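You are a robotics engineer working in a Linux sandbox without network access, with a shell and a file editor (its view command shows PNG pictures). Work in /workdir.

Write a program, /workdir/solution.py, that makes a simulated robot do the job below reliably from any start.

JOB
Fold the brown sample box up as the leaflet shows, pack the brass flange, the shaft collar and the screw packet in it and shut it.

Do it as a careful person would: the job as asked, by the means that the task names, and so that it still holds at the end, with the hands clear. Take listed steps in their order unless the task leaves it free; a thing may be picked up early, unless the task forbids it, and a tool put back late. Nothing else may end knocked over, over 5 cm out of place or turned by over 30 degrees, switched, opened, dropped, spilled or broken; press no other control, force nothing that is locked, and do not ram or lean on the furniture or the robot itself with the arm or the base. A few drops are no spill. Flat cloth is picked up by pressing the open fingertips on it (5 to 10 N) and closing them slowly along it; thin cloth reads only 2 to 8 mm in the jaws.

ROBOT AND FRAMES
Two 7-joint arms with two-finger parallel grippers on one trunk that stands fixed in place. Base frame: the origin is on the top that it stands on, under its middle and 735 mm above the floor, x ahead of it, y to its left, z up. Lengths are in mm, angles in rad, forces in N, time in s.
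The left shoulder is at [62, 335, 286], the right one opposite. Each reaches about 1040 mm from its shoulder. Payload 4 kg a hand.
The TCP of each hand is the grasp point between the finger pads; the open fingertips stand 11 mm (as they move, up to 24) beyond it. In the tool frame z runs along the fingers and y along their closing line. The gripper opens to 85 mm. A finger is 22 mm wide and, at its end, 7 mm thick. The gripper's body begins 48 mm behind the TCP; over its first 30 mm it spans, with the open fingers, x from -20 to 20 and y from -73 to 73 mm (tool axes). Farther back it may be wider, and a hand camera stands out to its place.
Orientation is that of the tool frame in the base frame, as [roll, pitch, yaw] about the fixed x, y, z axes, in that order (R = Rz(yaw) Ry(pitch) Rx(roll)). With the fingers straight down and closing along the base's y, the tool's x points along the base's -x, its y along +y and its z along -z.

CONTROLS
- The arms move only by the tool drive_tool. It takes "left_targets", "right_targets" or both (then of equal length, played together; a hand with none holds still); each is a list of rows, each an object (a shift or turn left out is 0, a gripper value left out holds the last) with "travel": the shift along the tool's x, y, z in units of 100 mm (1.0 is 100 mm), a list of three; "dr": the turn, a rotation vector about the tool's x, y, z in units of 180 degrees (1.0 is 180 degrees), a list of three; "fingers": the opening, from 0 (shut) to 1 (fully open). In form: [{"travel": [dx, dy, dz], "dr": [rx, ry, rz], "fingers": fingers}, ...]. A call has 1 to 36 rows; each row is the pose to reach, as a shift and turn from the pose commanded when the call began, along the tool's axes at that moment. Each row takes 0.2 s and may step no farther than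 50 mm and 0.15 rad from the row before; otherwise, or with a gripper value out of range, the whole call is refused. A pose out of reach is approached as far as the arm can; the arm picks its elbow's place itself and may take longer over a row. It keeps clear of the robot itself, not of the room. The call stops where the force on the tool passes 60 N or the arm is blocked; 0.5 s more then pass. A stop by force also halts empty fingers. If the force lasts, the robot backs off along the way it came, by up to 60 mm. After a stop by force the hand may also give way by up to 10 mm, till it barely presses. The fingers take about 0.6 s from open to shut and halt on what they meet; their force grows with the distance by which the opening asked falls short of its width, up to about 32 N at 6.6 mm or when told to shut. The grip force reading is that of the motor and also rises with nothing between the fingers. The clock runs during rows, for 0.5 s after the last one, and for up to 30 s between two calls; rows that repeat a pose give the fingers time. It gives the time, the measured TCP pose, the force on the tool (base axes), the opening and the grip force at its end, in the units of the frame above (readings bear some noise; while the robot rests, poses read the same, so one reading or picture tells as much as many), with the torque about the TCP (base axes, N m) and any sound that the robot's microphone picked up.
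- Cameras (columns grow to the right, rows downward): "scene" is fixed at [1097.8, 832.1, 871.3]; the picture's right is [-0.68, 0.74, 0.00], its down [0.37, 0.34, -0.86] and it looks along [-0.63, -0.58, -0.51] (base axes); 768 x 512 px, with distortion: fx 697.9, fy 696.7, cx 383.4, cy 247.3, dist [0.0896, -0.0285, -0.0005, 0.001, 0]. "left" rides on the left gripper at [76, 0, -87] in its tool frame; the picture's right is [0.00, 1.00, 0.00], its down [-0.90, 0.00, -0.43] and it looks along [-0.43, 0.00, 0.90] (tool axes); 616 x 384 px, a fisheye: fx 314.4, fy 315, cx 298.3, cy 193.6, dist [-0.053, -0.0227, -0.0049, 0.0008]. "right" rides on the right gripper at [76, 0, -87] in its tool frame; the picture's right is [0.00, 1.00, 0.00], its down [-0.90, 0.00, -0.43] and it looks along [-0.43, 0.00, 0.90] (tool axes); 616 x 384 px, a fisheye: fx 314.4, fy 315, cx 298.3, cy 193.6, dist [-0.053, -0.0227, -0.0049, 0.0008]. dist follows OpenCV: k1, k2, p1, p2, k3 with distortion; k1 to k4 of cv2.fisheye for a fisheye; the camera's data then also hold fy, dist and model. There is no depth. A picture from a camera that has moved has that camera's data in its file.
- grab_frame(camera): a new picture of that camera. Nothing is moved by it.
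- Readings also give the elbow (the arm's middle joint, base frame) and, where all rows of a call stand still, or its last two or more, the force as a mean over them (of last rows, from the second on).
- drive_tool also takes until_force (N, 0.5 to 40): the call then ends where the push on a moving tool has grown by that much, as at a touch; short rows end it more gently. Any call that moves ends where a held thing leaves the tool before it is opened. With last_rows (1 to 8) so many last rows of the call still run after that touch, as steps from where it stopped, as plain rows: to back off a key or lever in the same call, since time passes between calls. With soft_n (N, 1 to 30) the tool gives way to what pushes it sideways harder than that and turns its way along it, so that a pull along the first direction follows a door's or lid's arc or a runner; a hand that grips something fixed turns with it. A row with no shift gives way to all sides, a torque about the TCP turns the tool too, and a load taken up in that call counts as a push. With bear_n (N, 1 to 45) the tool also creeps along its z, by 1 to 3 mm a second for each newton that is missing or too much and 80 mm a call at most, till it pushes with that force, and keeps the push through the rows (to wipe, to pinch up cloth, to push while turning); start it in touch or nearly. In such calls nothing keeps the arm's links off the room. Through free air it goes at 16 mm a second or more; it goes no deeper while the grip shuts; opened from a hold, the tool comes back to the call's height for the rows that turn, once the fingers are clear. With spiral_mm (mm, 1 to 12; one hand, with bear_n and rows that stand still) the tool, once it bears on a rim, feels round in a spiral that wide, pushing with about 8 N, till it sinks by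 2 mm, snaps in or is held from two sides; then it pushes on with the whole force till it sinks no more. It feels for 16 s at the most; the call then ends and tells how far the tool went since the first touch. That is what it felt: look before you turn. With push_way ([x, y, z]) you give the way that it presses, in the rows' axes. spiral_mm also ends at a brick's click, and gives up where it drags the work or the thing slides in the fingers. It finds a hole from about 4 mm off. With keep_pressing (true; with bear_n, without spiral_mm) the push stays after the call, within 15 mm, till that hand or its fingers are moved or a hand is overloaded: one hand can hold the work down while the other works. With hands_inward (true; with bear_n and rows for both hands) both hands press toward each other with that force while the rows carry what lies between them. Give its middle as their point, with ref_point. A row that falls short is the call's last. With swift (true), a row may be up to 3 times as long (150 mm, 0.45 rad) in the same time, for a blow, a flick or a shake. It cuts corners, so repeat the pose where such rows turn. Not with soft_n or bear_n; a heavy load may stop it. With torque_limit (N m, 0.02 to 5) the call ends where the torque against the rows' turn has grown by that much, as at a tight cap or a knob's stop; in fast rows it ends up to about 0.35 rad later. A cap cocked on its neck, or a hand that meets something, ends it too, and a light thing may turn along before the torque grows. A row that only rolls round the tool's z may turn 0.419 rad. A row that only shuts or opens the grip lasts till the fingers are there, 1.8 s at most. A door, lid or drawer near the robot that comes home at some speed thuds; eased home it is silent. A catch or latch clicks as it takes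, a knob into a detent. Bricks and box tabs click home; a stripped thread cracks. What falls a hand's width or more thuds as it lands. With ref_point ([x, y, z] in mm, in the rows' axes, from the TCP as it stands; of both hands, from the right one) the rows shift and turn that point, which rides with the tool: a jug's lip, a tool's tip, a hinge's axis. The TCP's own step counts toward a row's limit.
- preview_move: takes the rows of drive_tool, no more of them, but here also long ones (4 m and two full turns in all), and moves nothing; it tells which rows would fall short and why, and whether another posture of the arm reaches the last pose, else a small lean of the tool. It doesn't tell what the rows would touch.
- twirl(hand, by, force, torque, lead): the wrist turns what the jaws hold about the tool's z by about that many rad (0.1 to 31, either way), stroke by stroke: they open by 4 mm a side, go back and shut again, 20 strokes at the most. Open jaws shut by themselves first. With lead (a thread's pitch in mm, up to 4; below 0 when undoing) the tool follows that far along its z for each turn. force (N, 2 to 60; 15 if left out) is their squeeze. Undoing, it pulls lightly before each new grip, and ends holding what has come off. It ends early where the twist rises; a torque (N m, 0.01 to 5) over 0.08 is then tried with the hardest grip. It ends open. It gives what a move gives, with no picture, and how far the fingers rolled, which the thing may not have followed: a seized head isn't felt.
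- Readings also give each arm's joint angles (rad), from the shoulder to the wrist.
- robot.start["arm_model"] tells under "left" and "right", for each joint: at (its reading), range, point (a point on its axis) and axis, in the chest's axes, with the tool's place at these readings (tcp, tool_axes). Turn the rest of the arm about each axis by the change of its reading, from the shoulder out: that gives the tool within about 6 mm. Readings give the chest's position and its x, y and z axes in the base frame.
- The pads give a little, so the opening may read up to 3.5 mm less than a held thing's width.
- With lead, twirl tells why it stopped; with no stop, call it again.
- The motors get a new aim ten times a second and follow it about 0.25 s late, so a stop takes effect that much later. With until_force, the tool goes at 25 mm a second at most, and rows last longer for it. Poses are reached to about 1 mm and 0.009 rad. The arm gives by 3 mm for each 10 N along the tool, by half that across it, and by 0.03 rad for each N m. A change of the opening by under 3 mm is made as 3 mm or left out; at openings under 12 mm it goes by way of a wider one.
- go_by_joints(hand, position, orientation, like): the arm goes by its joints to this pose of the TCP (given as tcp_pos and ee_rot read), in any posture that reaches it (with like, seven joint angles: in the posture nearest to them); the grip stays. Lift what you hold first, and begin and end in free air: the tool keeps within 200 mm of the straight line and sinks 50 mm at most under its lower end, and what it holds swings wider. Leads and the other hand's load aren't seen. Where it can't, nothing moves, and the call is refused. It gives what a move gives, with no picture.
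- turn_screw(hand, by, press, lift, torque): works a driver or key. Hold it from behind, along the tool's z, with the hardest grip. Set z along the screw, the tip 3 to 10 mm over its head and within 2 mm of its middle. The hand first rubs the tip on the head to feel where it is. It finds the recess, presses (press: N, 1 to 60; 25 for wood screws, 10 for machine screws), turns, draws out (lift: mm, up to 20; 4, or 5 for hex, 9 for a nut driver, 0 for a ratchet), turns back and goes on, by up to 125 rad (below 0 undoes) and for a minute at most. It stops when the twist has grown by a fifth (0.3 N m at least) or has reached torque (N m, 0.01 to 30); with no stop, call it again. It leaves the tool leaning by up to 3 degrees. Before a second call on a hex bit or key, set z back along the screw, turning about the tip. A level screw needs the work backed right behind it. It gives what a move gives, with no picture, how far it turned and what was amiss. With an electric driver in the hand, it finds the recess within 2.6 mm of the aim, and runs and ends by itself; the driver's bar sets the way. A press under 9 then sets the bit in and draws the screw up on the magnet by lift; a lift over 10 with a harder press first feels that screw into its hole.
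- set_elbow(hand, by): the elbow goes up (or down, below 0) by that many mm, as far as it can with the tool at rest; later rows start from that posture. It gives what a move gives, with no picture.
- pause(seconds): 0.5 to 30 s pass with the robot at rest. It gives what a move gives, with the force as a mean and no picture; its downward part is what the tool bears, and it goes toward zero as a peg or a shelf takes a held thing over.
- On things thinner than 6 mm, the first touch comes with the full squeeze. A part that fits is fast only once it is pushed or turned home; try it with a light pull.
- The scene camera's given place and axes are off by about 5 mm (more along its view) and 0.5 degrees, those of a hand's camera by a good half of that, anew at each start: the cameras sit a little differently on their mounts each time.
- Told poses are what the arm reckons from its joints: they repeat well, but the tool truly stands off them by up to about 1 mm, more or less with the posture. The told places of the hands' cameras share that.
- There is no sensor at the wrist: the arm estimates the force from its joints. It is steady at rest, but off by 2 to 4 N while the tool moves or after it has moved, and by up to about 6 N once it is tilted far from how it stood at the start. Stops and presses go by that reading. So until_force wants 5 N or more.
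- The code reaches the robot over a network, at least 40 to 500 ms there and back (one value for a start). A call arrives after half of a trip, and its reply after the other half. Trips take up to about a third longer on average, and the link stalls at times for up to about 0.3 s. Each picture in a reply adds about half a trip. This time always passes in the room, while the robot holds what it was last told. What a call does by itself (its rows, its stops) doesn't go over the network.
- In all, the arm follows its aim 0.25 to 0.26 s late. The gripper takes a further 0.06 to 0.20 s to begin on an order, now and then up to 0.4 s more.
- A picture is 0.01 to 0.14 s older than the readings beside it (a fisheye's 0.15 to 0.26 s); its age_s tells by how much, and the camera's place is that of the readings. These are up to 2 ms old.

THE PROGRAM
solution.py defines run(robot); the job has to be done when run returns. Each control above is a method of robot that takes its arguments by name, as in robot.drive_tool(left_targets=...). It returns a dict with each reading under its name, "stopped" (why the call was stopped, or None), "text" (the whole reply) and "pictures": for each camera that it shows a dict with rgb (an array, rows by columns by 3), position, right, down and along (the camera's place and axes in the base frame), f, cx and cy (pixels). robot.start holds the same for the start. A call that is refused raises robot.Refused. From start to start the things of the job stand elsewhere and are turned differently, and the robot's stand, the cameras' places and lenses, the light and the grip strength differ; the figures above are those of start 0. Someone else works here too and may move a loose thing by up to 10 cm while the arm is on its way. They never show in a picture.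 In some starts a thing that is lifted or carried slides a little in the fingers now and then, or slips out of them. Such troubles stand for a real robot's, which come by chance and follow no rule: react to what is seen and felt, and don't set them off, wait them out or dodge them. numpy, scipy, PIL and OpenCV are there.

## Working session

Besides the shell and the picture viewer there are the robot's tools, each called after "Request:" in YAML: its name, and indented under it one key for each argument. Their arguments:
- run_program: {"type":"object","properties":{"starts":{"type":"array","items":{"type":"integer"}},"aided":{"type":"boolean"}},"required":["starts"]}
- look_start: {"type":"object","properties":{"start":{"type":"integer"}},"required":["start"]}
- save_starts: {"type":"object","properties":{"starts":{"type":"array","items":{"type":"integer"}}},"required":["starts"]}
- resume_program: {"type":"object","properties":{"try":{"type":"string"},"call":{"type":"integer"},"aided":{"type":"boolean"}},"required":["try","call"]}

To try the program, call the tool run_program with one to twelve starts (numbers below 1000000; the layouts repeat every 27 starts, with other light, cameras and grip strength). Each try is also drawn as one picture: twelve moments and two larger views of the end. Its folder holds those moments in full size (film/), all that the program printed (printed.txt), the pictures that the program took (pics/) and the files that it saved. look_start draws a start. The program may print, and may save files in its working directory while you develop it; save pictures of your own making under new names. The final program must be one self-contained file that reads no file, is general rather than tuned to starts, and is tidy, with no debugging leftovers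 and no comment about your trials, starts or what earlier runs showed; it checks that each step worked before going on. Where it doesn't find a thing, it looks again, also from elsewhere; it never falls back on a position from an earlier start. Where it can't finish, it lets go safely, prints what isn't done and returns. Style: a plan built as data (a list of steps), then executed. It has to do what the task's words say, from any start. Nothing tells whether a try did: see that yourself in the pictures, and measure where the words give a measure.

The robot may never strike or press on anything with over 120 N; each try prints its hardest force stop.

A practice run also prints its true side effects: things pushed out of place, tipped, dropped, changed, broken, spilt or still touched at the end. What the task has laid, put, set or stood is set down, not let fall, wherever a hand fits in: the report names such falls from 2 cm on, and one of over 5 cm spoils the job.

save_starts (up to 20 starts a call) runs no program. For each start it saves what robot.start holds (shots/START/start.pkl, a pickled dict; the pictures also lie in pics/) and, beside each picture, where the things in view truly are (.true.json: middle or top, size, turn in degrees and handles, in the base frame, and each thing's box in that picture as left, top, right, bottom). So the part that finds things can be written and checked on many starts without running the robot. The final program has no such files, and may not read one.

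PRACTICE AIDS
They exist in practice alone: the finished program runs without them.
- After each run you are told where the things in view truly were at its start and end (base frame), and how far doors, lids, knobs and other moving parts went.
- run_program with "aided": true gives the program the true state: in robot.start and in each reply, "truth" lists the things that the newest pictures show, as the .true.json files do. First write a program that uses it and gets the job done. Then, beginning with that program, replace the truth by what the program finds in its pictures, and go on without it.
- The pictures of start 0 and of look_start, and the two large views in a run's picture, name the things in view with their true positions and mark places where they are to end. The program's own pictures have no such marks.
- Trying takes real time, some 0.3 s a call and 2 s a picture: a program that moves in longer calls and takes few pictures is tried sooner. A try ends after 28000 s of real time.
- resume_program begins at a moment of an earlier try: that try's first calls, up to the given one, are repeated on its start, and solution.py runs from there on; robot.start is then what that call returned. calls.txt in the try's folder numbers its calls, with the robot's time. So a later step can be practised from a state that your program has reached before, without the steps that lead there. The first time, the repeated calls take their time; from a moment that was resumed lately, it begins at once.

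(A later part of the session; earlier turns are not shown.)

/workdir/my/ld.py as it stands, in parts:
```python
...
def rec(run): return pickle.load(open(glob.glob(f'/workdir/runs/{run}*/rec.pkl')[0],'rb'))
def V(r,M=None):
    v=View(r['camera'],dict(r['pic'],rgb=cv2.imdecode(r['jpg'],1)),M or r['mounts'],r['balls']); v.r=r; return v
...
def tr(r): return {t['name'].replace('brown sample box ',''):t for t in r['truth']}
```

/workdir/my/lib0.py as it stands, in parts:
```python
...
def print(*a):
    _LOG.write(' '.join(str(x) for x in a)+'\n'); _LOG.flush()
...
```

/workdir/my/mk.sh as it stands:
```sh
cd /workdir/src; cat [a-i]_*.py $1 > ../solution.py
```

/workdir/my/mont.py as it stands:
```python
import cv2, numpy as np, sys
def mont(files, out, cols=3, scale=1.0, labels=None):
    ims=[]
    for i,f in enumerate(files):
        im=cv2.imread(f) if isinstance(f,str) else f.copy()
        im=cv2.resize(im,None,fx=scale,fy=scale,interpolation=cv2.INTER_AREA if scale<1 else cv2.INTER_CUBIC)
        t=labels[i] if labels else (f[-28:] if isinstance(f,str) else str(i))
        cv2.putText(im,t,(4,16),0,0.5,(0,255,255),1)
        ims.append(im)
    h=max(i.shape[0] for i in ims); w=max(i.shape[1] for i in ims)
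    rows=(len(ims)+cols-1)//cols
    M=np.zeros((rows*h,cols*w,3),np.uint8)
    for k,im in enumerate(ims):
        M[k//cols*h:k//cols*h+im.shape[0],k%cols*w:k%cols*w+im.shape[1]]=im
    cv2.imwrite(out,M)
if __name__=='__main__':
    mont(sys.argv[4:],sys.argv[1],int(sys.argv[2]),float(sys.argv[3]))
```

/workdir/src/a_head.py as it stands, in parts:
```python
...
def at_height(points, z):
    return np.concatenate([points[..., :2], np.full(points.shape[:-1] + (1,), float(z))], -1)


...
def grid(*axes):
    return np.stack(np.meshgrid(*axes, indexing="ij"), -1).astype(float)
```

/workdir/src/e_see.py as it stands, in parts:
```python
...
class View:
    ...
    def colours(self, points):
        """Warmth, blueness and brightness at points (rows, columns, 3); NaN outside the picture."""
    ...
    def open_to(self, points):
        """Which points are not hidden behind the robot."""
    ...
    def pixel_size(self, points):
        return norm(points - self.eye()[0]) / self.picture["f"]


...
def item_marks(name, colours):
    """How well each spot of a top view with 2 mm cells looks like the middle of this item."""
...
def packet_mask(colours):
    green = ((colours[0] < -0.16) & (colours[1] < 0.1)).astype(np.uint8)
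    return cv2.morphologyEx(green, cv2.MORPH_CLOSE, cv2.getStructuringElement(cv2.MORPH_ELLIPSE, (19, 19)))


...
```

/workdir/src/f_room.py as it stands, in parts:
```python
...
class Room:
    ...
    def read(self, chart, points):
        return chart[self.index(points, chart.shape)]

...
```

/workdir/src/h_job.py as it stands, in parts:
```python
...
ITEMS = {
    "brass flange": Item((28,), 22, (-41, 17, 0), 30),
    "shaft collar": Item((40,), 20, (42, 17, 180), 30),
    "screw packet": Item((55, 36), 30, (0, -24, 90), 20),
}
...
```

```bash
cd /workdir/src; cat h_job.py
```

```text
# --------------------------------------------------------------------------------- the items

# In an item's frame the fingers close along y and the wrist leans toward x.
# widths: across y, and across x if that differs; slot: its place in the box frame
Item = namedtuple("Item", "widths radius slot most_lean")
ITEMS = {
    "brass flange": Item((28,), 22, (-41, 17, 0), 30),
    "shaft collar": Item((40,), 20, (42, 17, 180), 30),
    "screw packet": Item((55, 36), 30, (0, -24, 90), 20),
}
Grasp = namedtuple("Grasp", "hand pose width lean")
LIFT, OVER_WALL, HOVER = 15, 51, 80


def grasps(item, most_lean, sides):
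    """Ways to take an item, in its frame and with the fingers open; the most upright come first."""
    for lean, (side, width), hand, camera in product(range(0, most_lean + 1, 10), enumerate(item.widths[:sides]),
                                                     HANDS, (0, 180)):
        pose = tip(0, 0, 6 + 9 * sin(lean), aim(camera, 0, lean), gap=width)
        yield Grasp(hand, carried(pose, (0, 0, 90 * side))._replace(gap=width + 26), width, lean)


def item_balls(name, place, z=9):
    rim_points = heading(np.arange(0, 360, 45.0)) * (ITEMS[name].radius - 9)
    return np.c_[placed(rim_points + UP * z, place), np.full(8, 9.0)]


def within(inner, outer):
    """A place that is given in the frame of another place, in the base frame."""
    return np.r_[placed([(*inner[:2], 0)], outer)[0, :2], inner[2] + outer[2]]


# ----------------------------------------------------------------------------------- the job

class Job:
    def __init__(self, robot):
        self.room = Room()
        self.arms = Arms(robot, self.room)
        self.mounts = {camera: np.zeros(6) for camera in HANDS}
        self.place, self.angles, self.items, self.packed = None, {}, {}, []
        self.overviews, self.planner = [], None

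    # looking

    def view(self, camera):
        in_the_way = np.vstack([ROBOT] + [self.arms.balls(hand) for hand in HANDS])
        return View(camera, self.arms.picture(camera), self.mounts, in_the_way)

    def note_things(self, but=None):
        points = placed(box_points(self.angles, 12), self.place)
        balls = [item_balls(name, place) for name, place in self.items.items() if name != but]
        self.arms.things = np.vstack([np.c_[points, np.full(len(points), 2.0)], *balls])

    def look_at(self, hand, spot, bearing):
        """A view of a spot on the table, from as near to that bearing as the hand can go."""
        options = [carried(Pose(np.array([back, 0, z]), aim(0), 85.0), (*spot[:2], bearing + turned))
                   for turned, back, z in sorted(product(range(-180, 180, 20), (30, 80, 140), (165, 210, OVERHEAD)),
                                                 key=lambda o: abs(o[0]) + o[1] / 2 + o[2] / 2)]
        for pose in options:
            if self.arms.leeway(hand, [pose])[:3].min() > 12:
                self.arms.travel(hand, pose)
                return self.view(hand)
        raise Trouble(f"the {hand} hand finds no place to look from")

    def look_round(self, attempt):
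        return [self.look_at(hand, within((0, 30, 0), self.place), SIDE[hand] * (80, 20, 130)[attempt % 3])
                for hand in HANDS]

    def locate(self, views, old=None, new=None):
        """Find the box anew, if need be from other sides; gives how far off it was."""
        fit = fit_fold(views, self.place, self.angles, old, new or {})
        for attempt in range(4):
            if sound(fit):
                moved, self.place, self.angles = apart(fit.place, self.place), fit.place, fit.angles
                self.note_things()
                return moved
            views = self.look_round(attempt)
            place = search_box(views, fit.angles, self.place, 120, 40)
            fit = fit_fold(views, place, self.angles, old, new or {})
        raise Trouble("the box is not to be seen")

    def confirm(self, hand):
        edges = find_edges(self.view(hand), self.place, self.angles, 4)
        if len(edges.missed) > 10 + 0.3 * len(edges.panel):
            raise Trouble("the box has been moved")

    def find(self, name, views=()):
        """Find an item near where it was, else by looking there from other sides, else anywhere."""
        for attempt in range(4):
            if name in self.items:
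                cells = grid(*[np.arange(c - 150, c + 150, 2) for c in self.items[name][:2]])
                if attempt or not views:
                    hand = "left" if self.items[name][1] > 0 else "right"
                    views = [self.look_at(hand, self.items[name], SIDE[hand] * (0, 60, -60, 120)[attempt])]
            if attempt == 3 or name not in self.items:
                views, cells = views if attempt == 0 and views else self.overview(attempt), table_cells(2)
            found = find_item(name, views, cells)
            if found is not None:
                self.items[name] = found
                self.note_things()
                return found
        raise Trouble(f"the {name} is not to be seen")

    def overview(self, attempt):
        views = []
        for bearing, roll in (35, 35), (-30, 30 - 35 * attempt):
            for hand in HANDS:
                self.arms.travel(hand, upright(hand, SIDE[hand] * bearing, OVERHEAD, SIDE[hand] * roll))
                views.append(self.view(hand))
        return views

    # getting ready

    def unfold_arms(self):
        for hand in sorted(HANDS, key=lambda hand: SIDE[hand] * self.arms.told[hand].p[1]):
            self.arms.unfold(hand)

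    def survey(self):
        for attempt in range(3):
            self.overviews = self.overview(attempt)
            fit = fit_box(self.overviews, search_box(self.overviews[2:], {}, (180, 0, 0), 300, 180), {})
            if len(fit.found) > 100 and len(fit.missed) < 0.5 * len(fit.found):
                self.place = fit.place
                self.room.learn(self.overviews, self.place)
                for name in ITEMS:
                    self.find(name, self.overviews)
                return
        raise Trouble("the blank is not to be seen")

    def calibrate(self):
        """Learn from the flat blank how the hands' cameras sit on their mounts."""
        views = self.look_round(1) + self.look_round(0)
        self.place = fit_box(views[-2:], search_box(views[-2:], {}, self.place, 120, 40), {}).place
        views += [view for view in self.overviews if apart(fit_box([view], self.place, {}).place, self.place) < 12]
        fit = fit_box(views, self.place, {}, (10, 5, 3, 3), HANDS)
        if not sound(fit) or len(fit.missed) > 0.1 * len(fit.found):
            for mount in self.mounts.values():
                mount[:] = 0
            raise Trouble("the views of the blank disagree")
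        self.place = fit.place
        self.note_things()

    def lay_out(self):
        self.planner = Planner(self.room, FOLDS, self.place)

    # moving the box

    def bring(self, k):
        """Slide the box to where fold k can be made; gives the best way and the working hand."""
        for attempt in range(10):
            self.clear_table(k)
            margins = self.planner.fold_margins(k, self.place[None])[..., 0]
            slides = self.planner.slides(k, self.place)
            flat = not self.planner.before[k]
            if margins.max() > (8 if flat else 3) - attempt and (attempt or flat or not slides):
                ways = self.planner.folds[k].ways
                i, j = np.unravel_index(np.argmax(margins.clip(None, 14)), margins.shape)
                return ways[i], HANDS[j]
            for slide in slides or [self.planner.nudge(k, self.place)]:
                (self.slide if slide.grip else self.drag)(slide)
        raise Trouble("the box cannot be brought within reach")

    def slide(self, slide):
        """Pinch a side wall and slide the box along these places."""
        arms, hand, grip = self.arms, slide.hand, slide.grip
        above = raised(grip, HOVER)._replace(gap=36.0)
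        arms.travel(hand, carried(above, self.place))
        if self.locate([self.view(hand)]) > 8:
            raise Trouble("the box has been moved")
        path = [carried(grip, place) for place in slide.places]
        arms.make_room(hand, path, 130)
        arms.travel(hand, carried(above, self.place))
        arms.move(hand, [carried(raised(above, z - HOVER), self.place) for z in (30, 15, 0)])
        if arms.grip(hand, 0) > 9:
            raise Trouble("the fingers caught more than the side wall")
        arms.move(hand, path + path[-1:], step=30)
        self.place = slide.places[-1]
        arms.grip(hand, 26)
        arms.move(hand, [raised(arms.told[hand], HOVER)])
        self.note_things()
        self.locate(self.look_round(0))

    def drag(self, slide):
        """Draw the flat blank a stretch toward its goal with a fingertip, which slips about as far."""
        way = slide.places[-1][:2] - self.place[:2]
        stroke = np.r_[way * min(1.7, 110 / norm(way)), 0]
        spots = placed(at_height(grid(np.arange(-50, 51, 10), np.arange(-110, 211, 20)), 0).reshape(-1, 3), self.place)
        lever = spots - placed([(0, 35, 0)], self.place)
        cost = (np.abs(np.cross(lever, stroke)[:, 2]) - 0.15 * lever @ stroke) / norm(stroke)
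        starts = np.repeat(spots - stroke / 5, 12, 0) + np.outer(np.tile(np.arange(0, 360, 30), len(spots)), UP)
        options = []
        for hand, lean, camera in product(HANDS, (0, 20), (0, 180)):
            pose = tip(0, 0, CARD + 5 + 11 * sin(lean), aim(camera, 0, lean))
            margin = np.min([self.room.margin(hand, [pose, raised(pose, HOVER)], starts + stroke * part)
                             for part in (0, 0.5, 1)], 0)
            margin[self.room.read(self.room.table, at_height(starts + stroke, 0)) < 10] = -99
            total = np.repeat(cost, 12) + lean / 4 + shortfall(margin + 4)
            options.append((total.min(), hand, carried(pose, starts[np.argmin(total)])))
        _, hand, pose = min(options, key=lambda option: option[0])
        self.arms.make_room(hand, [pose, pose._replace(p=pose.p + stroke)], 30)
        self.arms.travel(hand, raised(pose, HOVER))
        self.arms.move(hand, [raised(pose, 15), pose])
        self.arms.press(hand, 10)
        down = self.arms.told[hand]
        self.arms.move(hand, [down._replace(p=down.p + stroke)], step=12, bear_n=10,
                       push_way=(down.R.T @ -UP).tolist())
        self.arms.move(hand, [raised(self.arms.told[hand], HOVER)])
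        views = self.look_round(0)
        self.place = search_box(views, {}, self.place + 0.6 * stroke, 80, 32)
        self.locate(views)

    # moving the items

    def picks(self, name, most_lean, sides):
        """Grasps that reach the item where it lies, each with the item's yaw that suits it best."""
        item, (x, y, yaw) = ITEMS[name], self.items[name]
        places = np.array([(x, y, yaw + a) for a in range(0, 360, 180 if len(item.widths) > 1 else 15)])
        self.note_things(but=name)
        things = self.arms.things[self.arms.things[:, 2] > 6]
        for grasp in grasps(item, most_lean, sides):
            margins = self.reach_of(grasp, places)
            for i in np.flatnonzero(margins > 0):
                margins[i] = min(margins[i], ball_gap(hand_balls(carried(grasp.pose, places[i])), things) + 8)
            if margins.max() > 5:
                yield grasp, places[np.argmax(margins)]

    def take(self, name, grasp, source):
        arms, hand, (x, y, yaw) = self.arms, grasp.hand, self.items[name]
        arms.travel(hand, carried(raised(grasp.pose, HOVER), source))
        found = self.find(name, [self.view(hand)])
        turned = wrap(2 * (found[2] - yaw)) / 2
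        if norm(found[:2] - (x, y)) > 12 or abs(turned) > 12:
            raise Trouble(f"the {name} has been moved")
        source = np.r_[found[:2], source[2] + turned]
        self.note_things(but=name)
        arms.travel(hand, carried(raised(grasp.pose, HOVER), source))
        arms.move(hand, [carried(raised(grasp.pose, z), source) for z in (30, 12, 4, 0)])
        if not -6 < arms.grip(hand, 0) - grasp.width < 4:
            raise Trouble(f"the {name} is not rightly in the fingers")
        pose, balls = arms.told[hand], item_balls(name, source)
        arms.load[hand] = np.c_[(balls[:, :3] - pose.p) @ pose.R, balls[:, 3]]
        arms.move(hand, [raised(pose, LIFT)])

    def carry_in(self, hand, down):
        """Bring the load to the tray just over the table, and lift it only to pass the wall."""
        arms = self.arms
        stops = [down._replace(p=down.p + heading(a) * r + UP * (LIFT - CARD))
                 for a, r in product(range(0, 360, 20), (80, 110, 140, 170))]
        for stop in sorted(stops, key=lambda stop: norm(stop.p - arms.told[hand].p) + 2 * norm(stop.p - down.p)):
            over = [raised(stop, OVER_WALL - LIFT), raised(down, OVER_WALL - CARD)]
            if arms.leeway(hand, [stop])[:3].min() > 10 and arms.leeway(hand, glide(hand, *over))[:2].min() > 0:
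                arms.make_room(hand, [stop, *over], 20)
                arms.travel(hand, stop)
                self.confirm(hand)
                return arms.move(hand, [over[0], *over, over[1], raised(down, 20), raised(down, LIFT)])
        raise Trouble("there is no way to the tray")

    def transfer(self, name, grasp, source, target, floor):
        arms, hand = self.arms, grasp.hand
        down = carried(raised(grasp.pose, floor), target)._replace(gap=0.0)
        self.take(name, grasp, source)
        try:
            if floor:
                self.carry_in(hand, down)
            else:
                arms.travel(hand, raised(down, LIFT))
        finally:
            self.items[name] = np.r_[tip_of(arms.told[hand])[:2], target[2]]
        if arms.measured(hand).gap < grasp.width - 8:
            raise Trouble(f"the {name} has slipped out")
        arms.set_down(hand, LIFT + 0.5)
        arms.move(hand, [raised(arms.told[hand], HOVER)])
        arms.grip(hand, grasp.pose.gap)
        if norm(self.find(name, [self.view(hand)])[:2] - target[:2]) > 12:
            raise Trouble(f"the {name} did not arrive")

    def reach_of(self, grasp, places):
        return self.room.margin(grasp.hand, [grasp.pose, raised(grasp.pose, HOVER)], places)

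    def effort(self, grasp, places):
        """Leaning, reaching across or back and having little leeway all count against a grasp."""
        return (3 * grasp.lean + 2 * np.maximum(0, -SIDE[grasp.hand] * places[:, 1])
                + 2 * np.maximum(0, 120 - places[:, 0]) + shortfall(self.reach_of(grasp, places) - 2))

    def park(self, name, swept, tray):
        """Move an item to a spot that the box will not cover and from which it can go into the tray."""
        item = ITEMS[name]
        free = (swept > item.radius + 28) & (self.room.table > 50) & (self.room.field[..., 2] > 55)
        for other in set(self.items) - {name}:
            free &= norm(self.room.cells[..., :2] - self.items[other][:2]) > 90
        cells = self.room.cells[::4, ::4][free[::4, ::4]]
        spots = (cells[:, None] + np.outer(np.arange(0, 360, 30), UP)).reshape(-1, 3)
        later = np.min([self.effort(grasp, spots) + self.effort(grasp, within(item.slot, tray)[None])
                        for grasp in grasps(item, item.most_lean, 1)], 0)
        later += norm(spots[:, :2] - tray[:2]) / 3 + shortfall((self.room.read(swept, spots) - item.radius) / 3)
        options = []
        for grasp, source in self.picks(name, 50, 2):
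            cost = (self.effort(grasp, source[None]) + norm(spots[:, :2] - source[:2]) / 2
                    + self.effort(grasp, spots) + later)
            options += [(cost[i], grasp, source, spots[i]) for i in np.argsort(cost)[:60]]
        if not options:
            raise Trouble(f"the {name} is out of reach")

        def with_detour(option):
            cost, grasp, *ends = option
            ends = [carried(raised(grasp.pose, LIFT), end) for end in ends]
            barred = (self.arms.leeway(grasp.hand, way(grasp.hand, *ends))[:3].min() < 5
                      for way in (glide, over_the_top))
            return cost + 400 * sum(takewhile(bool, barred))

        self.transfer(name, *min(sorted(options, key=lambda option: option[0])[:300], key=with_detour)[1:], 0)

    def clear_table(self, k):
        swept, tray = self.planner.swept(range(k, TRAY_FOLDS), self.place)
        for name in sorted(set(ITEMS) - set(self.packed), key=lambda name: -self.items[name][0]):
            if self.room.read(swept, at_height(self.items[name], 0)) < ITEMS[name].radius + 17:
                self.park(name, swept, tray)

    # the steps

    def fold(self, k):
        self.perform(*self.bring(k))
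        self.judge(k)

    def perform(self, way, worker):
        arms = self.arms
        hands = {"hold": OTHER[worker], "work": worker}
        self.hover(hands, way)
        if self.locate([self.view(hand) for hand in HANDS]) > 8:
            raise Trouble("the box has been moved")
        self.hover(hands, way)
        for stroke in way:
            arms.move(hands[stroke.role], [carried(pose, self.place) for pose in stroke.poses], stroke.step)
            if stroke.press:
                arms.press(hands[stroke.role], stroke.press)
            if stroke is way[0]:
                self.confirm(worker)
            if stroke.dwell:
                arms.wait(stroke.dwell)

    def hover(self, hands, way):
        goals = {hand: carried(poses_of(way, role)[0], self.place) for role, hand in hands.items()}
        for hand in [*goals] * 2:
            if norm(self.arms.told[hand].p - goals[hand].p) > 8 or norm(self.arms.told[hand].R[:, 0] - goals[hand].R[:, 0]) > 0.1:
                self.arms.travel(hand, goals[hand])
        if any(norm(self.arms.told[hand].p - goal.p) > 8 for hand, goal in goals.items()):
            raise Trouble("the hands are in each other's way")

    def judge(self, k):
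        """See how far the creases of this fold have come."""
        fold = self.planner.folds[k]
        self.locate([self.view(hand) for hand in HANDS], self.planner.before[k], fold.angles)
        for name, least in fold.least.items():
            if self.angles[name] < least:
                raise Trouble(f"the {name} stands at {self.angles[name]:.0f} degrees only")

    def pack(self, name):
        item = ITEMS[name]
        for _ in range(2):
            target = within(item.slot, self.place)
            options = [(self.effort(grasp, np.array([source, target])).sum(), grasp, source)
                       for grasp, source in self.picks(name, item.most_lean, 1)
                       if self.reach_of(grasp, target[None]) > 3]
            if options:
                self.transfer(name, *min(options, key=lambda option: option[0])[1:], target, CARD)
                return self.packed.append(name)
            self.park(name, *self.planner.swept(range(TRAY_FOLDS, TRAY_FOLDS), self.place))
        raise Trouble(f"no hand can take the {name} to its place")

    def let_go(self):
        """Set down or release whatever is held, and lift both hands clear; the pressing one last."""
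        arms = self.arms
        for hand in sorted(HANDS, key=lambda hand: arms.reply[hand + "_wrist_force"][2]):
            pose = arms.told[hand] = arms.measured(hand)
            if len(arms.load[hand]) and pose.gap > 20:
                arms.told[hand] = pose._replace(gap=0.0)
                arms.set_down(hand, tip_of(pose)[2] - 4)
            elif pose.gap > 2 and tip_of(pose)[2] < FREE_AIR:
                arms.grip(hand, min(85, pose.gap + 12))
            arms.load[hand] = np.zeros((0, 4))
            arms.move(hand, [raised(arms.told[hand], max(0, 120 - tip_of(pose)[2]))], step=20)

    def recover(self):
        """Let go, and see where everything is now."""
        self.let_go()
        if self.planner:
            self.locate(self.look_round(0))
            for name in ITEMS:
                self.find(name)


TRIES = 5
PLAN = [
    ("unfold the arms", Job.unfold_arms),
    ("find the blank and the items", Job.survey),
    ("check the cameras", Job.calibrate),
    ("choose where to fold", Job.lay_out),
    *[(f"fold the {FOLDS[k].name}", Job.fold, k) for k in range(TRAY_FOLDS)],
    *[(f"pack the {name}", Job.pack, name) for name in ITEMS],
    *[(f"fold the {FOLDS[k].name}", Job.fold, k) for k in range(TRAY_FOLDS, len(FOLDS))],
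]
```

```bash
cd /workdir/my; cat t5.py; echo ------; cat mock.py; echo -----; cat t16.py; echo ----; cat t15.py; echo; cat vw.py; cat sum.sh l.sh; ls /tmp/plan*; ls ../runs | tail -20
```

```text
exec(open('/workdir/my/ld.py').read())
def fake_room(s,edge=None):
    T=things(s); r=Room(); X,Y=r.cells[...,0],r.cells[...,1]; B=T['brown sample box']['yaw']<0
    table=(X<(500 if B else edge or 300))&(X>(-120 if B else -260))&(Y>-600)&(Y<(400 if B else 560))
    tall=np.zeros_like(table)
    if B:
        L=T.get('leaflet',{'centre':[400,-350],'yaw':-90}); q=(r.cells-[*L['centre'][:2],0])@turn(UP*L['yaw']); tall=(abs(q[...,0])<210)&(abs(q[...,1])<97)
    r.table=-distance_to(table); r.tall=distance_to(tall)
    r.field=np.minimum(r.field,np.maximum(r.tall[...,None].astype('f4'),r.heights-TALLEST)); r.tall=np.minimum(r.tall,FARTHEST-X)
    return r
def show(P,place):
    for k,f in enumerate(P.folds):
        for sl in P.slides(k,place):
            place=sl.places[-1]; print(' [',sl.hand,len(sl.places),place.astype(int),end=']')
        m=P.fold_margins(k,place[None]); print('',''.join(w[0] for w in f.name.split()),'%.0f'%m.max(),end=';')
    print()
if __name__=='__main__':
  for s in map(int,sys.argv[1:]):
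    t=time.time(); r=fake_room(s); b=things(s)["brown sample box"]; place=np.array([*b["centre"][:2],b["yaw"]]); P=Planner(r,FOLDS,place)
    print(s,place,'%.0f s'%(time.time()-t)); show(P,place)
------
import sys; ARGS=sys.argv[1:]; sys.argv=sys.argv[:1]
exec(open('/workdir/my/t5.py').read())
class Mock:
    class Refused(Exception): pass
    def __init__(s,n):
        s.start=pickle.load(open(f'/workdir/shots/{n}/start.pkl','rb')); s.r=dict(s.start); s.calls=s.rows=s.pics=0; s.width=None; s.high=0
    def out(s): s.calls+=1; return dict(s.r,text='',stopped=None)
    def drive_tool(s,**k):
        for h in HANDS:
            if h+'_targets' in k:
                R=Rotation.from_euler('xyz',s.r[h+'_ee_rot']).as_matrix(); p=np.array(s.r[h+'_tcp_pos']); t=k[h+'_targets'][-1]; s.rows+=len(k[h+'_targets'])
                p=p+R@np.array(t['travel'])*100; R=R@turn(np.array(t['dr'])*180)
                s.r[h+'_tcp_pos']=p; s.r[h+'_ee_rot']=Rotation.from_matrix(R).as_euler('xyz'); s.r[h+'_opening']=max(t['fingers']*85,s.width or 0)
                w=wrist_of(Pose(p,R,0)); s.r[h+'_elbow']=w-FOREARM*forearm_of(h,w)[0]; s.r[h+'_joint angles']=[0,.3,0,1,0,1,0]; s.high=max(s.high,s.job.arms.told[h].p[2]*0+tip_of(Pose(p,R,s.width or 0))[2] if len(s.job.arms.load[h]) else 0)
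        return s.out()
    def pause(s,**k): return s.out()
    set_elbow=pause
class MJ(Job):
    def view(s,c): s.arms.robot.pics+=1
    def survey(s):
        s.overview(0); T=things(s.n); b=T['brown sample box']; s.place=np.array([*b['centre'][:2],b['yaw']]); r=fake_room(s.n); s.room.__dict__.update(r.__dict__)
        for n in ITEMS: s.items[n]=np.array([*T[n]['centre'][:2],T[n]['yaw']-90 if 'packet' in n else 0])
        s.note_things()
    def confirm(s,h): pass
    def calibrate(s): s.look_round(1); s.look_round(0)
    def lay_out(s):
        f=f'/tmp/plan{s.n}.pkl'
        if os.path.exists(f): s.planner=pickle.load(open(f,'rb')); s.planner.room=s.room
        else:
            Job.lay_out(s); s.planner.room=None; pickle.dump(s.planner,open(f,'wb')); s.planner.room=s.room
    def locate(s,v,o=None,n={}): s.angles={**s.angles,**n}; s.note_things(); return 0
    def find(s,n,v=()):
        if s.tg is not None and s.tg[1]: s.items[n]=s.tg[0]
        if s.tg is not None: s.tg[1]=True
        s.note_things(); return s.items[n]
    def transfer(s,n,g,a,b,fl):
        print(f' <{n[6:9]} {g.hand[0]} lean{np.degrees(np.arccos(-g.pose.R[2,2])):.0f} {b[:2].astype(int) if not fl else "box"}>',end=''); s.arms.robot.width=g.width; s.tg=[b,False]
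        try: Job.transfer(s,n,g,a,b,fl)
        finally: s.arms.robot.width=None; s.tg=None
    def slide(s,sl): print(' slide',sl.places[-1].astype(int),end=''); Job.slide(s,sl)
    def drag(s,sl): print(' drag',end=''); Job.drag(s,sl)
_route=Arms.route
def route(s,h,a,g):
    t=time.time(); r=_route(s,h,a,g); g=g[0]
    if r and time.time()-t>1.5: print(' (%.0fs)'%(time.time()-t),end='')
    def d(p): return f'{tip_of(p).astype(int)} b{bearing_of(h,p):.0f} r{norm((wrist_of(p)-SHOULDER[h])[:2]):.0f} roll{roll_of(h,p):.0f} lean{np.degrees(np.arccos(-p.R[2,2])):.0f}'
    if r is None and os.environ.get('V'): print('\n   FAIL',h,'load',len(s.load[h]),d(a),s.leeway(h,[a]).astype(int),'->',d(g),s.leeway(h,[g]).astype(int),'direct',s.leeway(h,glide(h,a,g)).astype(int),'other',tip_of(s.told[OTHER[h]]).astype(int),'%.1fs'%(time.time()-t))
    if r and len(s.load[h]): s.robot.high=max(s.robot.high,max(tip_of(p._replace(gap=40))[2] for p in r))
    return r
Arms.route=route
search_box=lambda v,a,around,*r: np.array(around)
for n in map(int,ARGS):
    t=time.time(); m=Mock(n); j=MJ(m); j.n=n; m.job=j; j.tg=None; print(n,end=':')
    for name,f,*a in PLAN:
        try: getattr(j,f.__name__)(*a)
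        except Trouble as e: print(' !!',name,e,end=''); break
    print(' | high %.0f'%m.high,m.calls,m.rows,m.pics,'%.0fs'%(time.time()-t),flush=True)
-----
import sys; sys.argv=sys.argv[:1]
exec(open('/workdir/my/ld.py').read())
for d in sorted(glob.glob('/workdir/runs/0[456]*/rec.pkl')):
    R=pickle.load(open(d,'rb'))
    if len(R)<8 or ('start24' in d and '064' not in d): continue
    out=[]
    for cam in HANDS:
        rows=[]
        for r in R:
            if r['camera']!=cam: continue
            v=V(r); im=cv2.imdecode(r['jpg'],1); L=np.log(cv2.GaussianBlur(im.astype('f4'),(0,0),1.5)+4); v.colour=np.dstack([L[...,0]-L[...,1],L[...,2]-L[...,1],L[...,1]])
            w,b,l=v.colours(NEAR_TABLE)[:,v.open_to(NEAR_TABLE)]; g=w+b; ok=(l>4.2)&(w<0.12)
            if ok.sum()>200:
                ok&=g<np.percentile(g[ok],15)+0.04; rows.append((np.median(w[ok]),np.median(b[ok]),np.median(l[ok])))
        if rows:
            rows=np.array(rows); lo,hi=rows.min(0),rows.max(0); out.append(' '.join(f'{a:.2f}..{b:.2f}' for a,b in zip(lo,hi)))
    print(d.split('/')[-2][:3]+d.split('/')[-2][9:].rjust(3),len(R),' | '.join(out))
----
import sys; A=sys.argv[1:]; sys.argv=sys.argv[:1]
exec(open('/workdir/my/ld.py').read())
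R=rec(A[0]); ims=[]
for a in A[1:]:
    r=R[int(a)]; v=V(r); im=bgr(r); c=np.moveaxis(v.colour,-1,0); m=im.copy(); m[is_table(c)]=(0,160,0); m[is_card(c)]=(0,100,220)
    if r['place'] is not None:
        e=find_edges(v,r['place'],r['angles'],4); names=list(PANELS); from collections import Counter
        print(a,r['camera'],len(e.panel),len(e.missed),dict(Counter(names[i] for i in e.missed)))
    ims.append(np.hstack([im,m]))
cv2.imwrite('/workdir/my/a.png',cv2.resize(np.vstack(ims),None,fx=.75,fy=.75))

import sys; A=sys.argv[1:]; sys.argv=sys.argv[:1]
exec(open('/workdir/my/ld.py').read())
R=rec(A[0]); ims=[]
for a in A[1:]:
    im=bgr(R[int(a)]); cv2.putText(im,a,(8,24),0,.8,(0,255,255),2); ims.append(im)
n=2 if len(ims)<=4 else 3
while len(ims)%n: ims.append(0*ims[0])
cv2.imwrite('/workdir/my/a.png',np.vstack([np.hstack(ims[i:i+n]) for i in range(0,len(ims),n)]))
for d in /workdir/runs/$1_*; do echo "=== $(basename $d)"; grep -v -E "^  (loc|find|cal|survey|way|mine)|^(unfold|find the|check the|choose)|JOINTS" $d/log.txt | sed -e "s/[{}',]//g; s/: /=/g; s/  */ /g; s/real=[0-9]*//; s/^fold the //" | cut -c1-${2:-130}; done
cat /workdir/runs/$1*/log.txt | grep -v "mine sync" | sed "s/[{}',]//g; s/: /=/g; s/  */ /g" | cut -c1-${2:-130}
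/tmp/plan0.pkl
/tmp/plan1.pkl
/tmp/plan10.pkl
/tmp/plan11.pkl
/tmp/plan12.pkl
/tmp/plan13.pkl
/tmp/plan14.pkl
/tmp/plan15.pkl
/tmp/plan16.pkl
/tmp/plan17.pkl
/tmp/plan18.pkl
/tmp/plan19.pkl
/tmp/plan2.pkl
/tmp/plan20.pkl
/tmp/plan21.pkl
/tmp/plan22.pkl
/tmp/plan23.pkl
/tmp/plan24.pkl
/tmp/plan25.pkl
/tmp/plan26.pkl
/tmp/plan3.pkl
/tmp/plan4.pkl
/tmp/plan5.pkl
/tmp/plan6.pkl
/tmp/plan7.pkl
/tmp/plan8.pkl
/tmp/plan9.pkl
055_start24
056_start24
057_start24
058_start24
059_start24
060_start24
061_start24
062_start24
063_start12
064_start13
064_start2
064_start22
064_start23
064_start24
064_start7
065_start24
066_start24
067_start24
068_start24
069_start24
```

```bash
cd /workdir/my; cat ld.py; rm /tmp/plan*.pkl; sh mk.sh; time python t5.py 24 2 7 12
```

```text
import sys,time,pickle,json,glob,os
sys.path.insert(0,'/workdir/my')
from cam import load
from top import things
from mont import mont
for f in sorted(glob.glob('/workdir/src/[a-h]_*.py')): exec(compile(open(f).read(),f,'exec'))
np.set_printoptions(precision=1,suppress=True,linewidth=170)
def survey(run):
    M={c:np.zeros(6) for c in('left','right','scene')}
    return [View(c,p,M,np.vstack([ROBOT]+[arm_balls(h,Pose(*told[h])) for h in HANDS])) for c,p,tr,told in pickle.load(open(f'/workdir/runs/{run}/survey.pkl','rb'))]
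def rec(run): return pickle.load(open(glob.glob(f'/workdir/runs/{run}*/rec.pkl')[0],'rb'))
def V(r,M=None):
    v=View(r['camera'],dict(r['pic'],rgb=cv2.imdecode(r['jpg'],1)),M or r['mounts'],r['balls']); v.r=r; return v
def bgr(r): return cv2.imdecode(r['jpg'],1)[...,::-1].copy()
def tr(r): return {t['name'].replace('brown sample box ',''):t for t in r['truth']}
24 [193.  45.  78.] 14 s
 rs 27; [ right 4 [220 -20 110]] ls 35; rfe 25; lfe 18; [ right 7 [220 -20 170]] rbe 16; lbe 19; fw 30; iw 34; rlw 35; llw 35; [ right 10 [ 240  160 -180]] lf 15; l 14;
2 [ 140.  100. -108.] 13 s
 [ None 2 [ 160   80 -110]] ls 15; [ right 6 [ 260  160 -140]] rs 13; rfe 20; [ right 5 [ 280  160 -180]] lfe 16; rbe 21; lbe 16; fw 12; iw 15; rlw 7; [ right 9 [ 120  120 -110]] llw 31; lf 20; l 14;
7 [147.   6.  65.] 14 s
 [ None 3 [180  40  60]] rs 23; [ right 9 [220 160   0]] ls 29; rfe 35; lfe 16; [ right 7 [220  40  10]] rbe 26; lbe 28; fw 22; iw 22; rlw 26; llw 34; [ right 11 [ 240 -160    0]] lf 15; l 14;
12 [  57. -186.  -88.] 16 s
 [ None 8 [220 -80 -90]] rs 13; [ left 12 [260 -60 160]] ls 19; rfe 33; lfe 16; rbe 30; lbe 26; fw 31; iw 29; rlw 31; llw 26; [ right 12 [ 260  160 -180]] lf 17; l 15;
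real	0m59.656s
user	0m58.801s
sys	0m1.032s
```

```bash
cd /workdir/my; cat ../runs/064_start2/log.txt | cut -c1-150 | head -30; python vw.py 064_start2/ 0 1 2 3 4 5 2>&1 | tail -3; cat t9.py; echo ----; cat t10.py
```

```text
unfold the arms [call 0 t=0 real=1]
   go_by_joints right [-0.58, 0.11, 0.04, 1.7, -0.0, 1.34, -0.6]
   go_by_joints left [-0.55, 0.11, 0.07, 1.7, -0.01, 1.34, -0.59]
find the blank and the items [call 8 t=21 real=14]
  mine sync 13 left [-1.1 -0.6  0.4] 0.3
  mine sync 15 right [ 1.3  0.4 -0.8] 0.4
  find 16 v3 flange [140. 264.   0.] err [ 0. -2.] 
  find 16 v3 collar [254. 240.   0.] err [-4. -3.] 
  mine sync 17 left [-1.5  1.  -1. ] 0.4
  mine sync 21 left [-1.4 -0.8  1.1] 0.2
  mine sync 25 left [ 0.4  1.  -0.2] 0.2
  mine sync 29 left [-0.5 -0.7 -1. ] 0.5
  mine sync 31 right [-0.9 -0.2  0.4] 0.1
  mine sync 37 left [ 0.5  1.1 -0.6] 0.1
  TROUBLE 40 the screw packet is not to be seen
find the blank and the items [call 42 t=103 real=91]
  mine sync 47 left [-0.3 -1.   0.5] 0.4
  mine sync 49 right [ 0.9 -0.2  0.6] 0.3
  find 50 v19 flange [140. 264.   0.] err [ 0. -2.] 
  find 50 v19 collar [254. 242.   0.] err [-4. -1.] 
  mine sync 51 left [ 2.4 -0.4 -0.6] 0.4
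  mine sync 53 right [-1.3 -0.6  0.3] 0.3
  mine sync 55 left [-0.5  0.1  0.9] 0.5
  mine sync 57 right [ 2.1  0.9 -0.5] 0.3
  mine sync 59 left [-0.2  0.5  2.3] 0.2
  mine sync 61 right [-1.8 -0.8  0.1] 0.4
  mine sync 63 left [-0.2  0.6 -1.2] 0.3
  mine sync 67 left [-1.2 -0.2 -0.4] 0.1
  mine sync 73 right [ 0.2  1.  -0.1] 0.3
  TROUBLE 74 the screw packet is not to be seen
    R=rec(A[0]); ims=[]
  File "<string>", line 11, in rec
IndexError: list index out of range
exec(open('/workdir/my/ld.py').read())
def sh(a): return ' '.join(''.join(w[0] for w in n.split())+'=%.0f'%x for n,x in a.items() if abs(x)>2)
before=[{}]
for f in FOLDS: before.append({**before[-1],**f.angles})
import re
cases=[]
for run in ('053_start1','053_start3','053_start9','053_start0','053_start24'):
    L=open(glob.glob(f'/workdir/runs/{run}/log.txt')[0]).read().split('\n')
    for a,b in zip(L,L[1:]):
        if b.startswith('  true') and a.startswith('  loc'): cases.append((run,int(re.search(r'v(\d+)',a)[1])-1))
for run,v in cases:
    R=rec(run); views=[V(R[v]),V(R[v+1])]; T={**tr(R[v]),**tr(R[v+1])}; true={n:t['now'] for n,t in T.items() if 'now' in t}; A=R[v]['angles']
    if 'side' not in R[v]['step']: continue
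    k=min((0,1),key=lambda k:A.get(FOLDS[k].name,0)-true.get(FOLDS[k].name,0))
    t=time.time(); f=fit_fold(views,R[v]['place'],A,{},FOLDS[k].angles)
    print(run,v,'true',sh({n:true.get(n,0) for n in FOLDS[k].angles}),'%.1fs'%(time.time()-t),'->',len(f.found),len(f.missed),sh({n:f.angles[n] for n in FOLDS[k].angles}))
----
exec(open('/workdir/my/ld.py').read())
def sets():
    for f in sorted(glob.glob('/workdir/runs/045*/survey.pkl')):
        if os.path.getsize(f)<1000: continue
        run=f.split('/')[-2]; yield run,survey(run)[-4:] if 0 else [v for v in survey(run) if v.camera!='scene'],things(int(run.split('start')[1]))
    for f in sorted(glob.glob('/workdir/runs/*/rec.pkl')):
        run=f.split('/')[-2]
        if int(run[:3]) in RUNS:
            R=[r for r in rec(run) if r['step'].startswith('find the')][:4]
            if R: yield run,[V(r) for r in R],{k:v for r in R for k,v in tr(r).items()}
RUNS=[53]
if __name__=='__main__':
  tiles=[]
  for run,views,T in sets():
    out=run+' n=%d'%len(views)
    for name in ITEMS:
        cells=at_height(table_cells(2),8 if name=='brass flange' else 15); total,weights=0,1e-9
        for view in views:
            top=view.colours(cells); visible=np.kron(view.open_to(cells[::4,::4]),np.ones((4,4)))[:cells.shape[0],:cells.shape[1]]
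            w=(ring_mean(visible*np.isfinite(top[0]),0,10)>.8)/view.pixel_size(cells)**3; total,weights=total+w*item_marks(name,top),weights+w
        m=cv2.GaussianBlur(total/weights,(0,0),1.5)
        if name not in T: out+=f' | {name[6:9]} ?'; continue
        near=norm(cells[...,:2]-T[name]['centre'][:2])<25; b=np.unravel_index(np.argmax(m*~near),m.shape)
        who=[n[6:9] for n in ITEMS if n in T and norm(cells[b][:2]-T[n]['centre'][:2])<70]
        out+=f' | {name[6:9]} {m[near].max():.2f} false {m[b]:.2f} {cells[b][:2].astype(int)} {who}'
    print(out)
```

```bash
cd /workdir/my; sed -i "s#def rec(run): return pickle.load(open(glob.glob(f'/workdir/runs/{run}\*/rec.pkl')\[0\],'rb'))#def rec(run): return pickle.load(open(sorted(glob.glob(f'/workdir/runs/{run}*/rec.pkl'))[0],'rb'))#" ld.py; python vw.py 064_start2 0 1 2 3 7 11; python - <<'E'
import sys; sys.argv=sys.argv[:1]
exec(open('/workdir/my/ld.py').read())
R=rec('064_start2'); print(len(R)); print({k:(v['centre'],v.get('yaw')) for r in R for k,v in tr(r).items() if k in ITEMS})
E
```

```text
32
{'brass flange': ([140.0, 266.0, 9.0], -169.0), 'shaft collar': ([258.0, 243.0, 9.0], 76.0), 'screw packet': ([27.0, -156.0, 9.0], 79.0)}
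```

View /workdir/my/a.png

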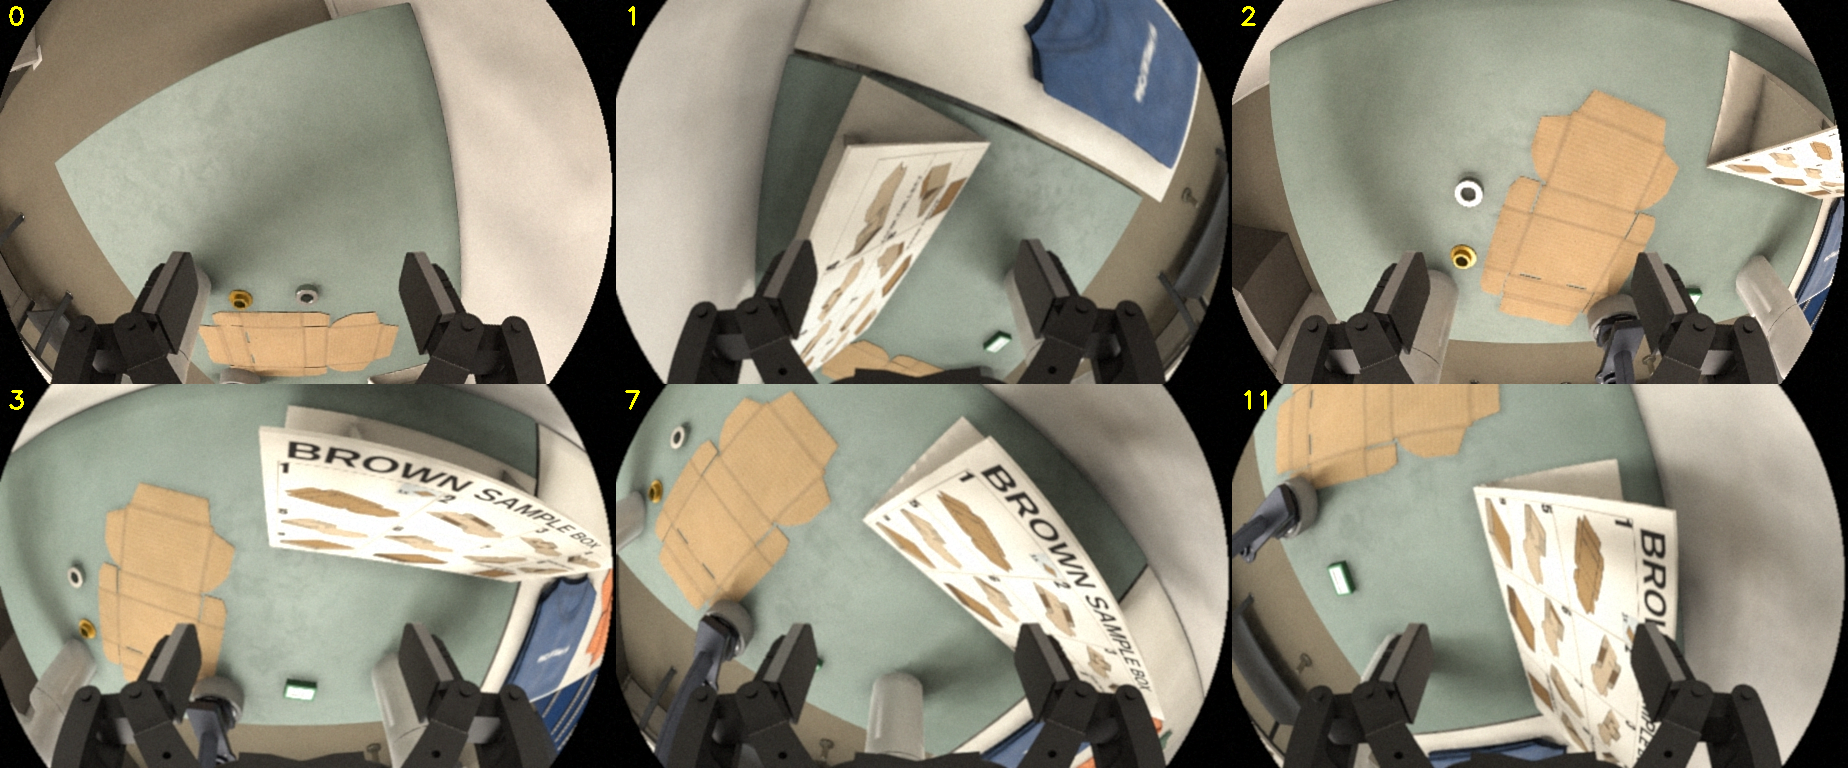

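```bash
cd /workdir/my; python - <<'E'
import sys; sys.argv=sys.argv[:1]
exec(open('/workdir/my/ld.py').read())
R=rec('064_start2'); cells=at_height(grid(np.arange(27-80,27+80,2),np.arange(-156-80,-156+80,2)),15); ims=[]
for n in (1,2,3,7,11):
    v=V(R[n]); c=v.colours(cells); m=item_marks('screw packet',c); print(n,'%.2f'%m.max(),v.open_to(cells[40:41,40:41]),v.pixel_size(cells[40,40]))
    w=np.nan_to_num(c[0]); b=np.nan_to_num(c[1])
    ims.append(np.vstack([np.clip(128+w*300,0,255),np.clip(128+b*300,0,255),np.clip(128+np.nan_to_num(c[2])*80,0,255),(w<-0.16)*255,packet_mask(c)*255]))
cv2.imwrite('a.png',cv2.resize(np.hstack(ims).astype('u1'),None,fx=2,fy=2,interpolation=0))
E
```

```text
1 0.49 [[ True]] 2.1852725126302803
2 0.34 [[False]] 2.059618978960335
3 0.40 [[ True]] 1.8116733962628073
7 0.07 [[False]] 1.7840503742464058
11 0.43 [[ True]] 1.7137603222769215
```

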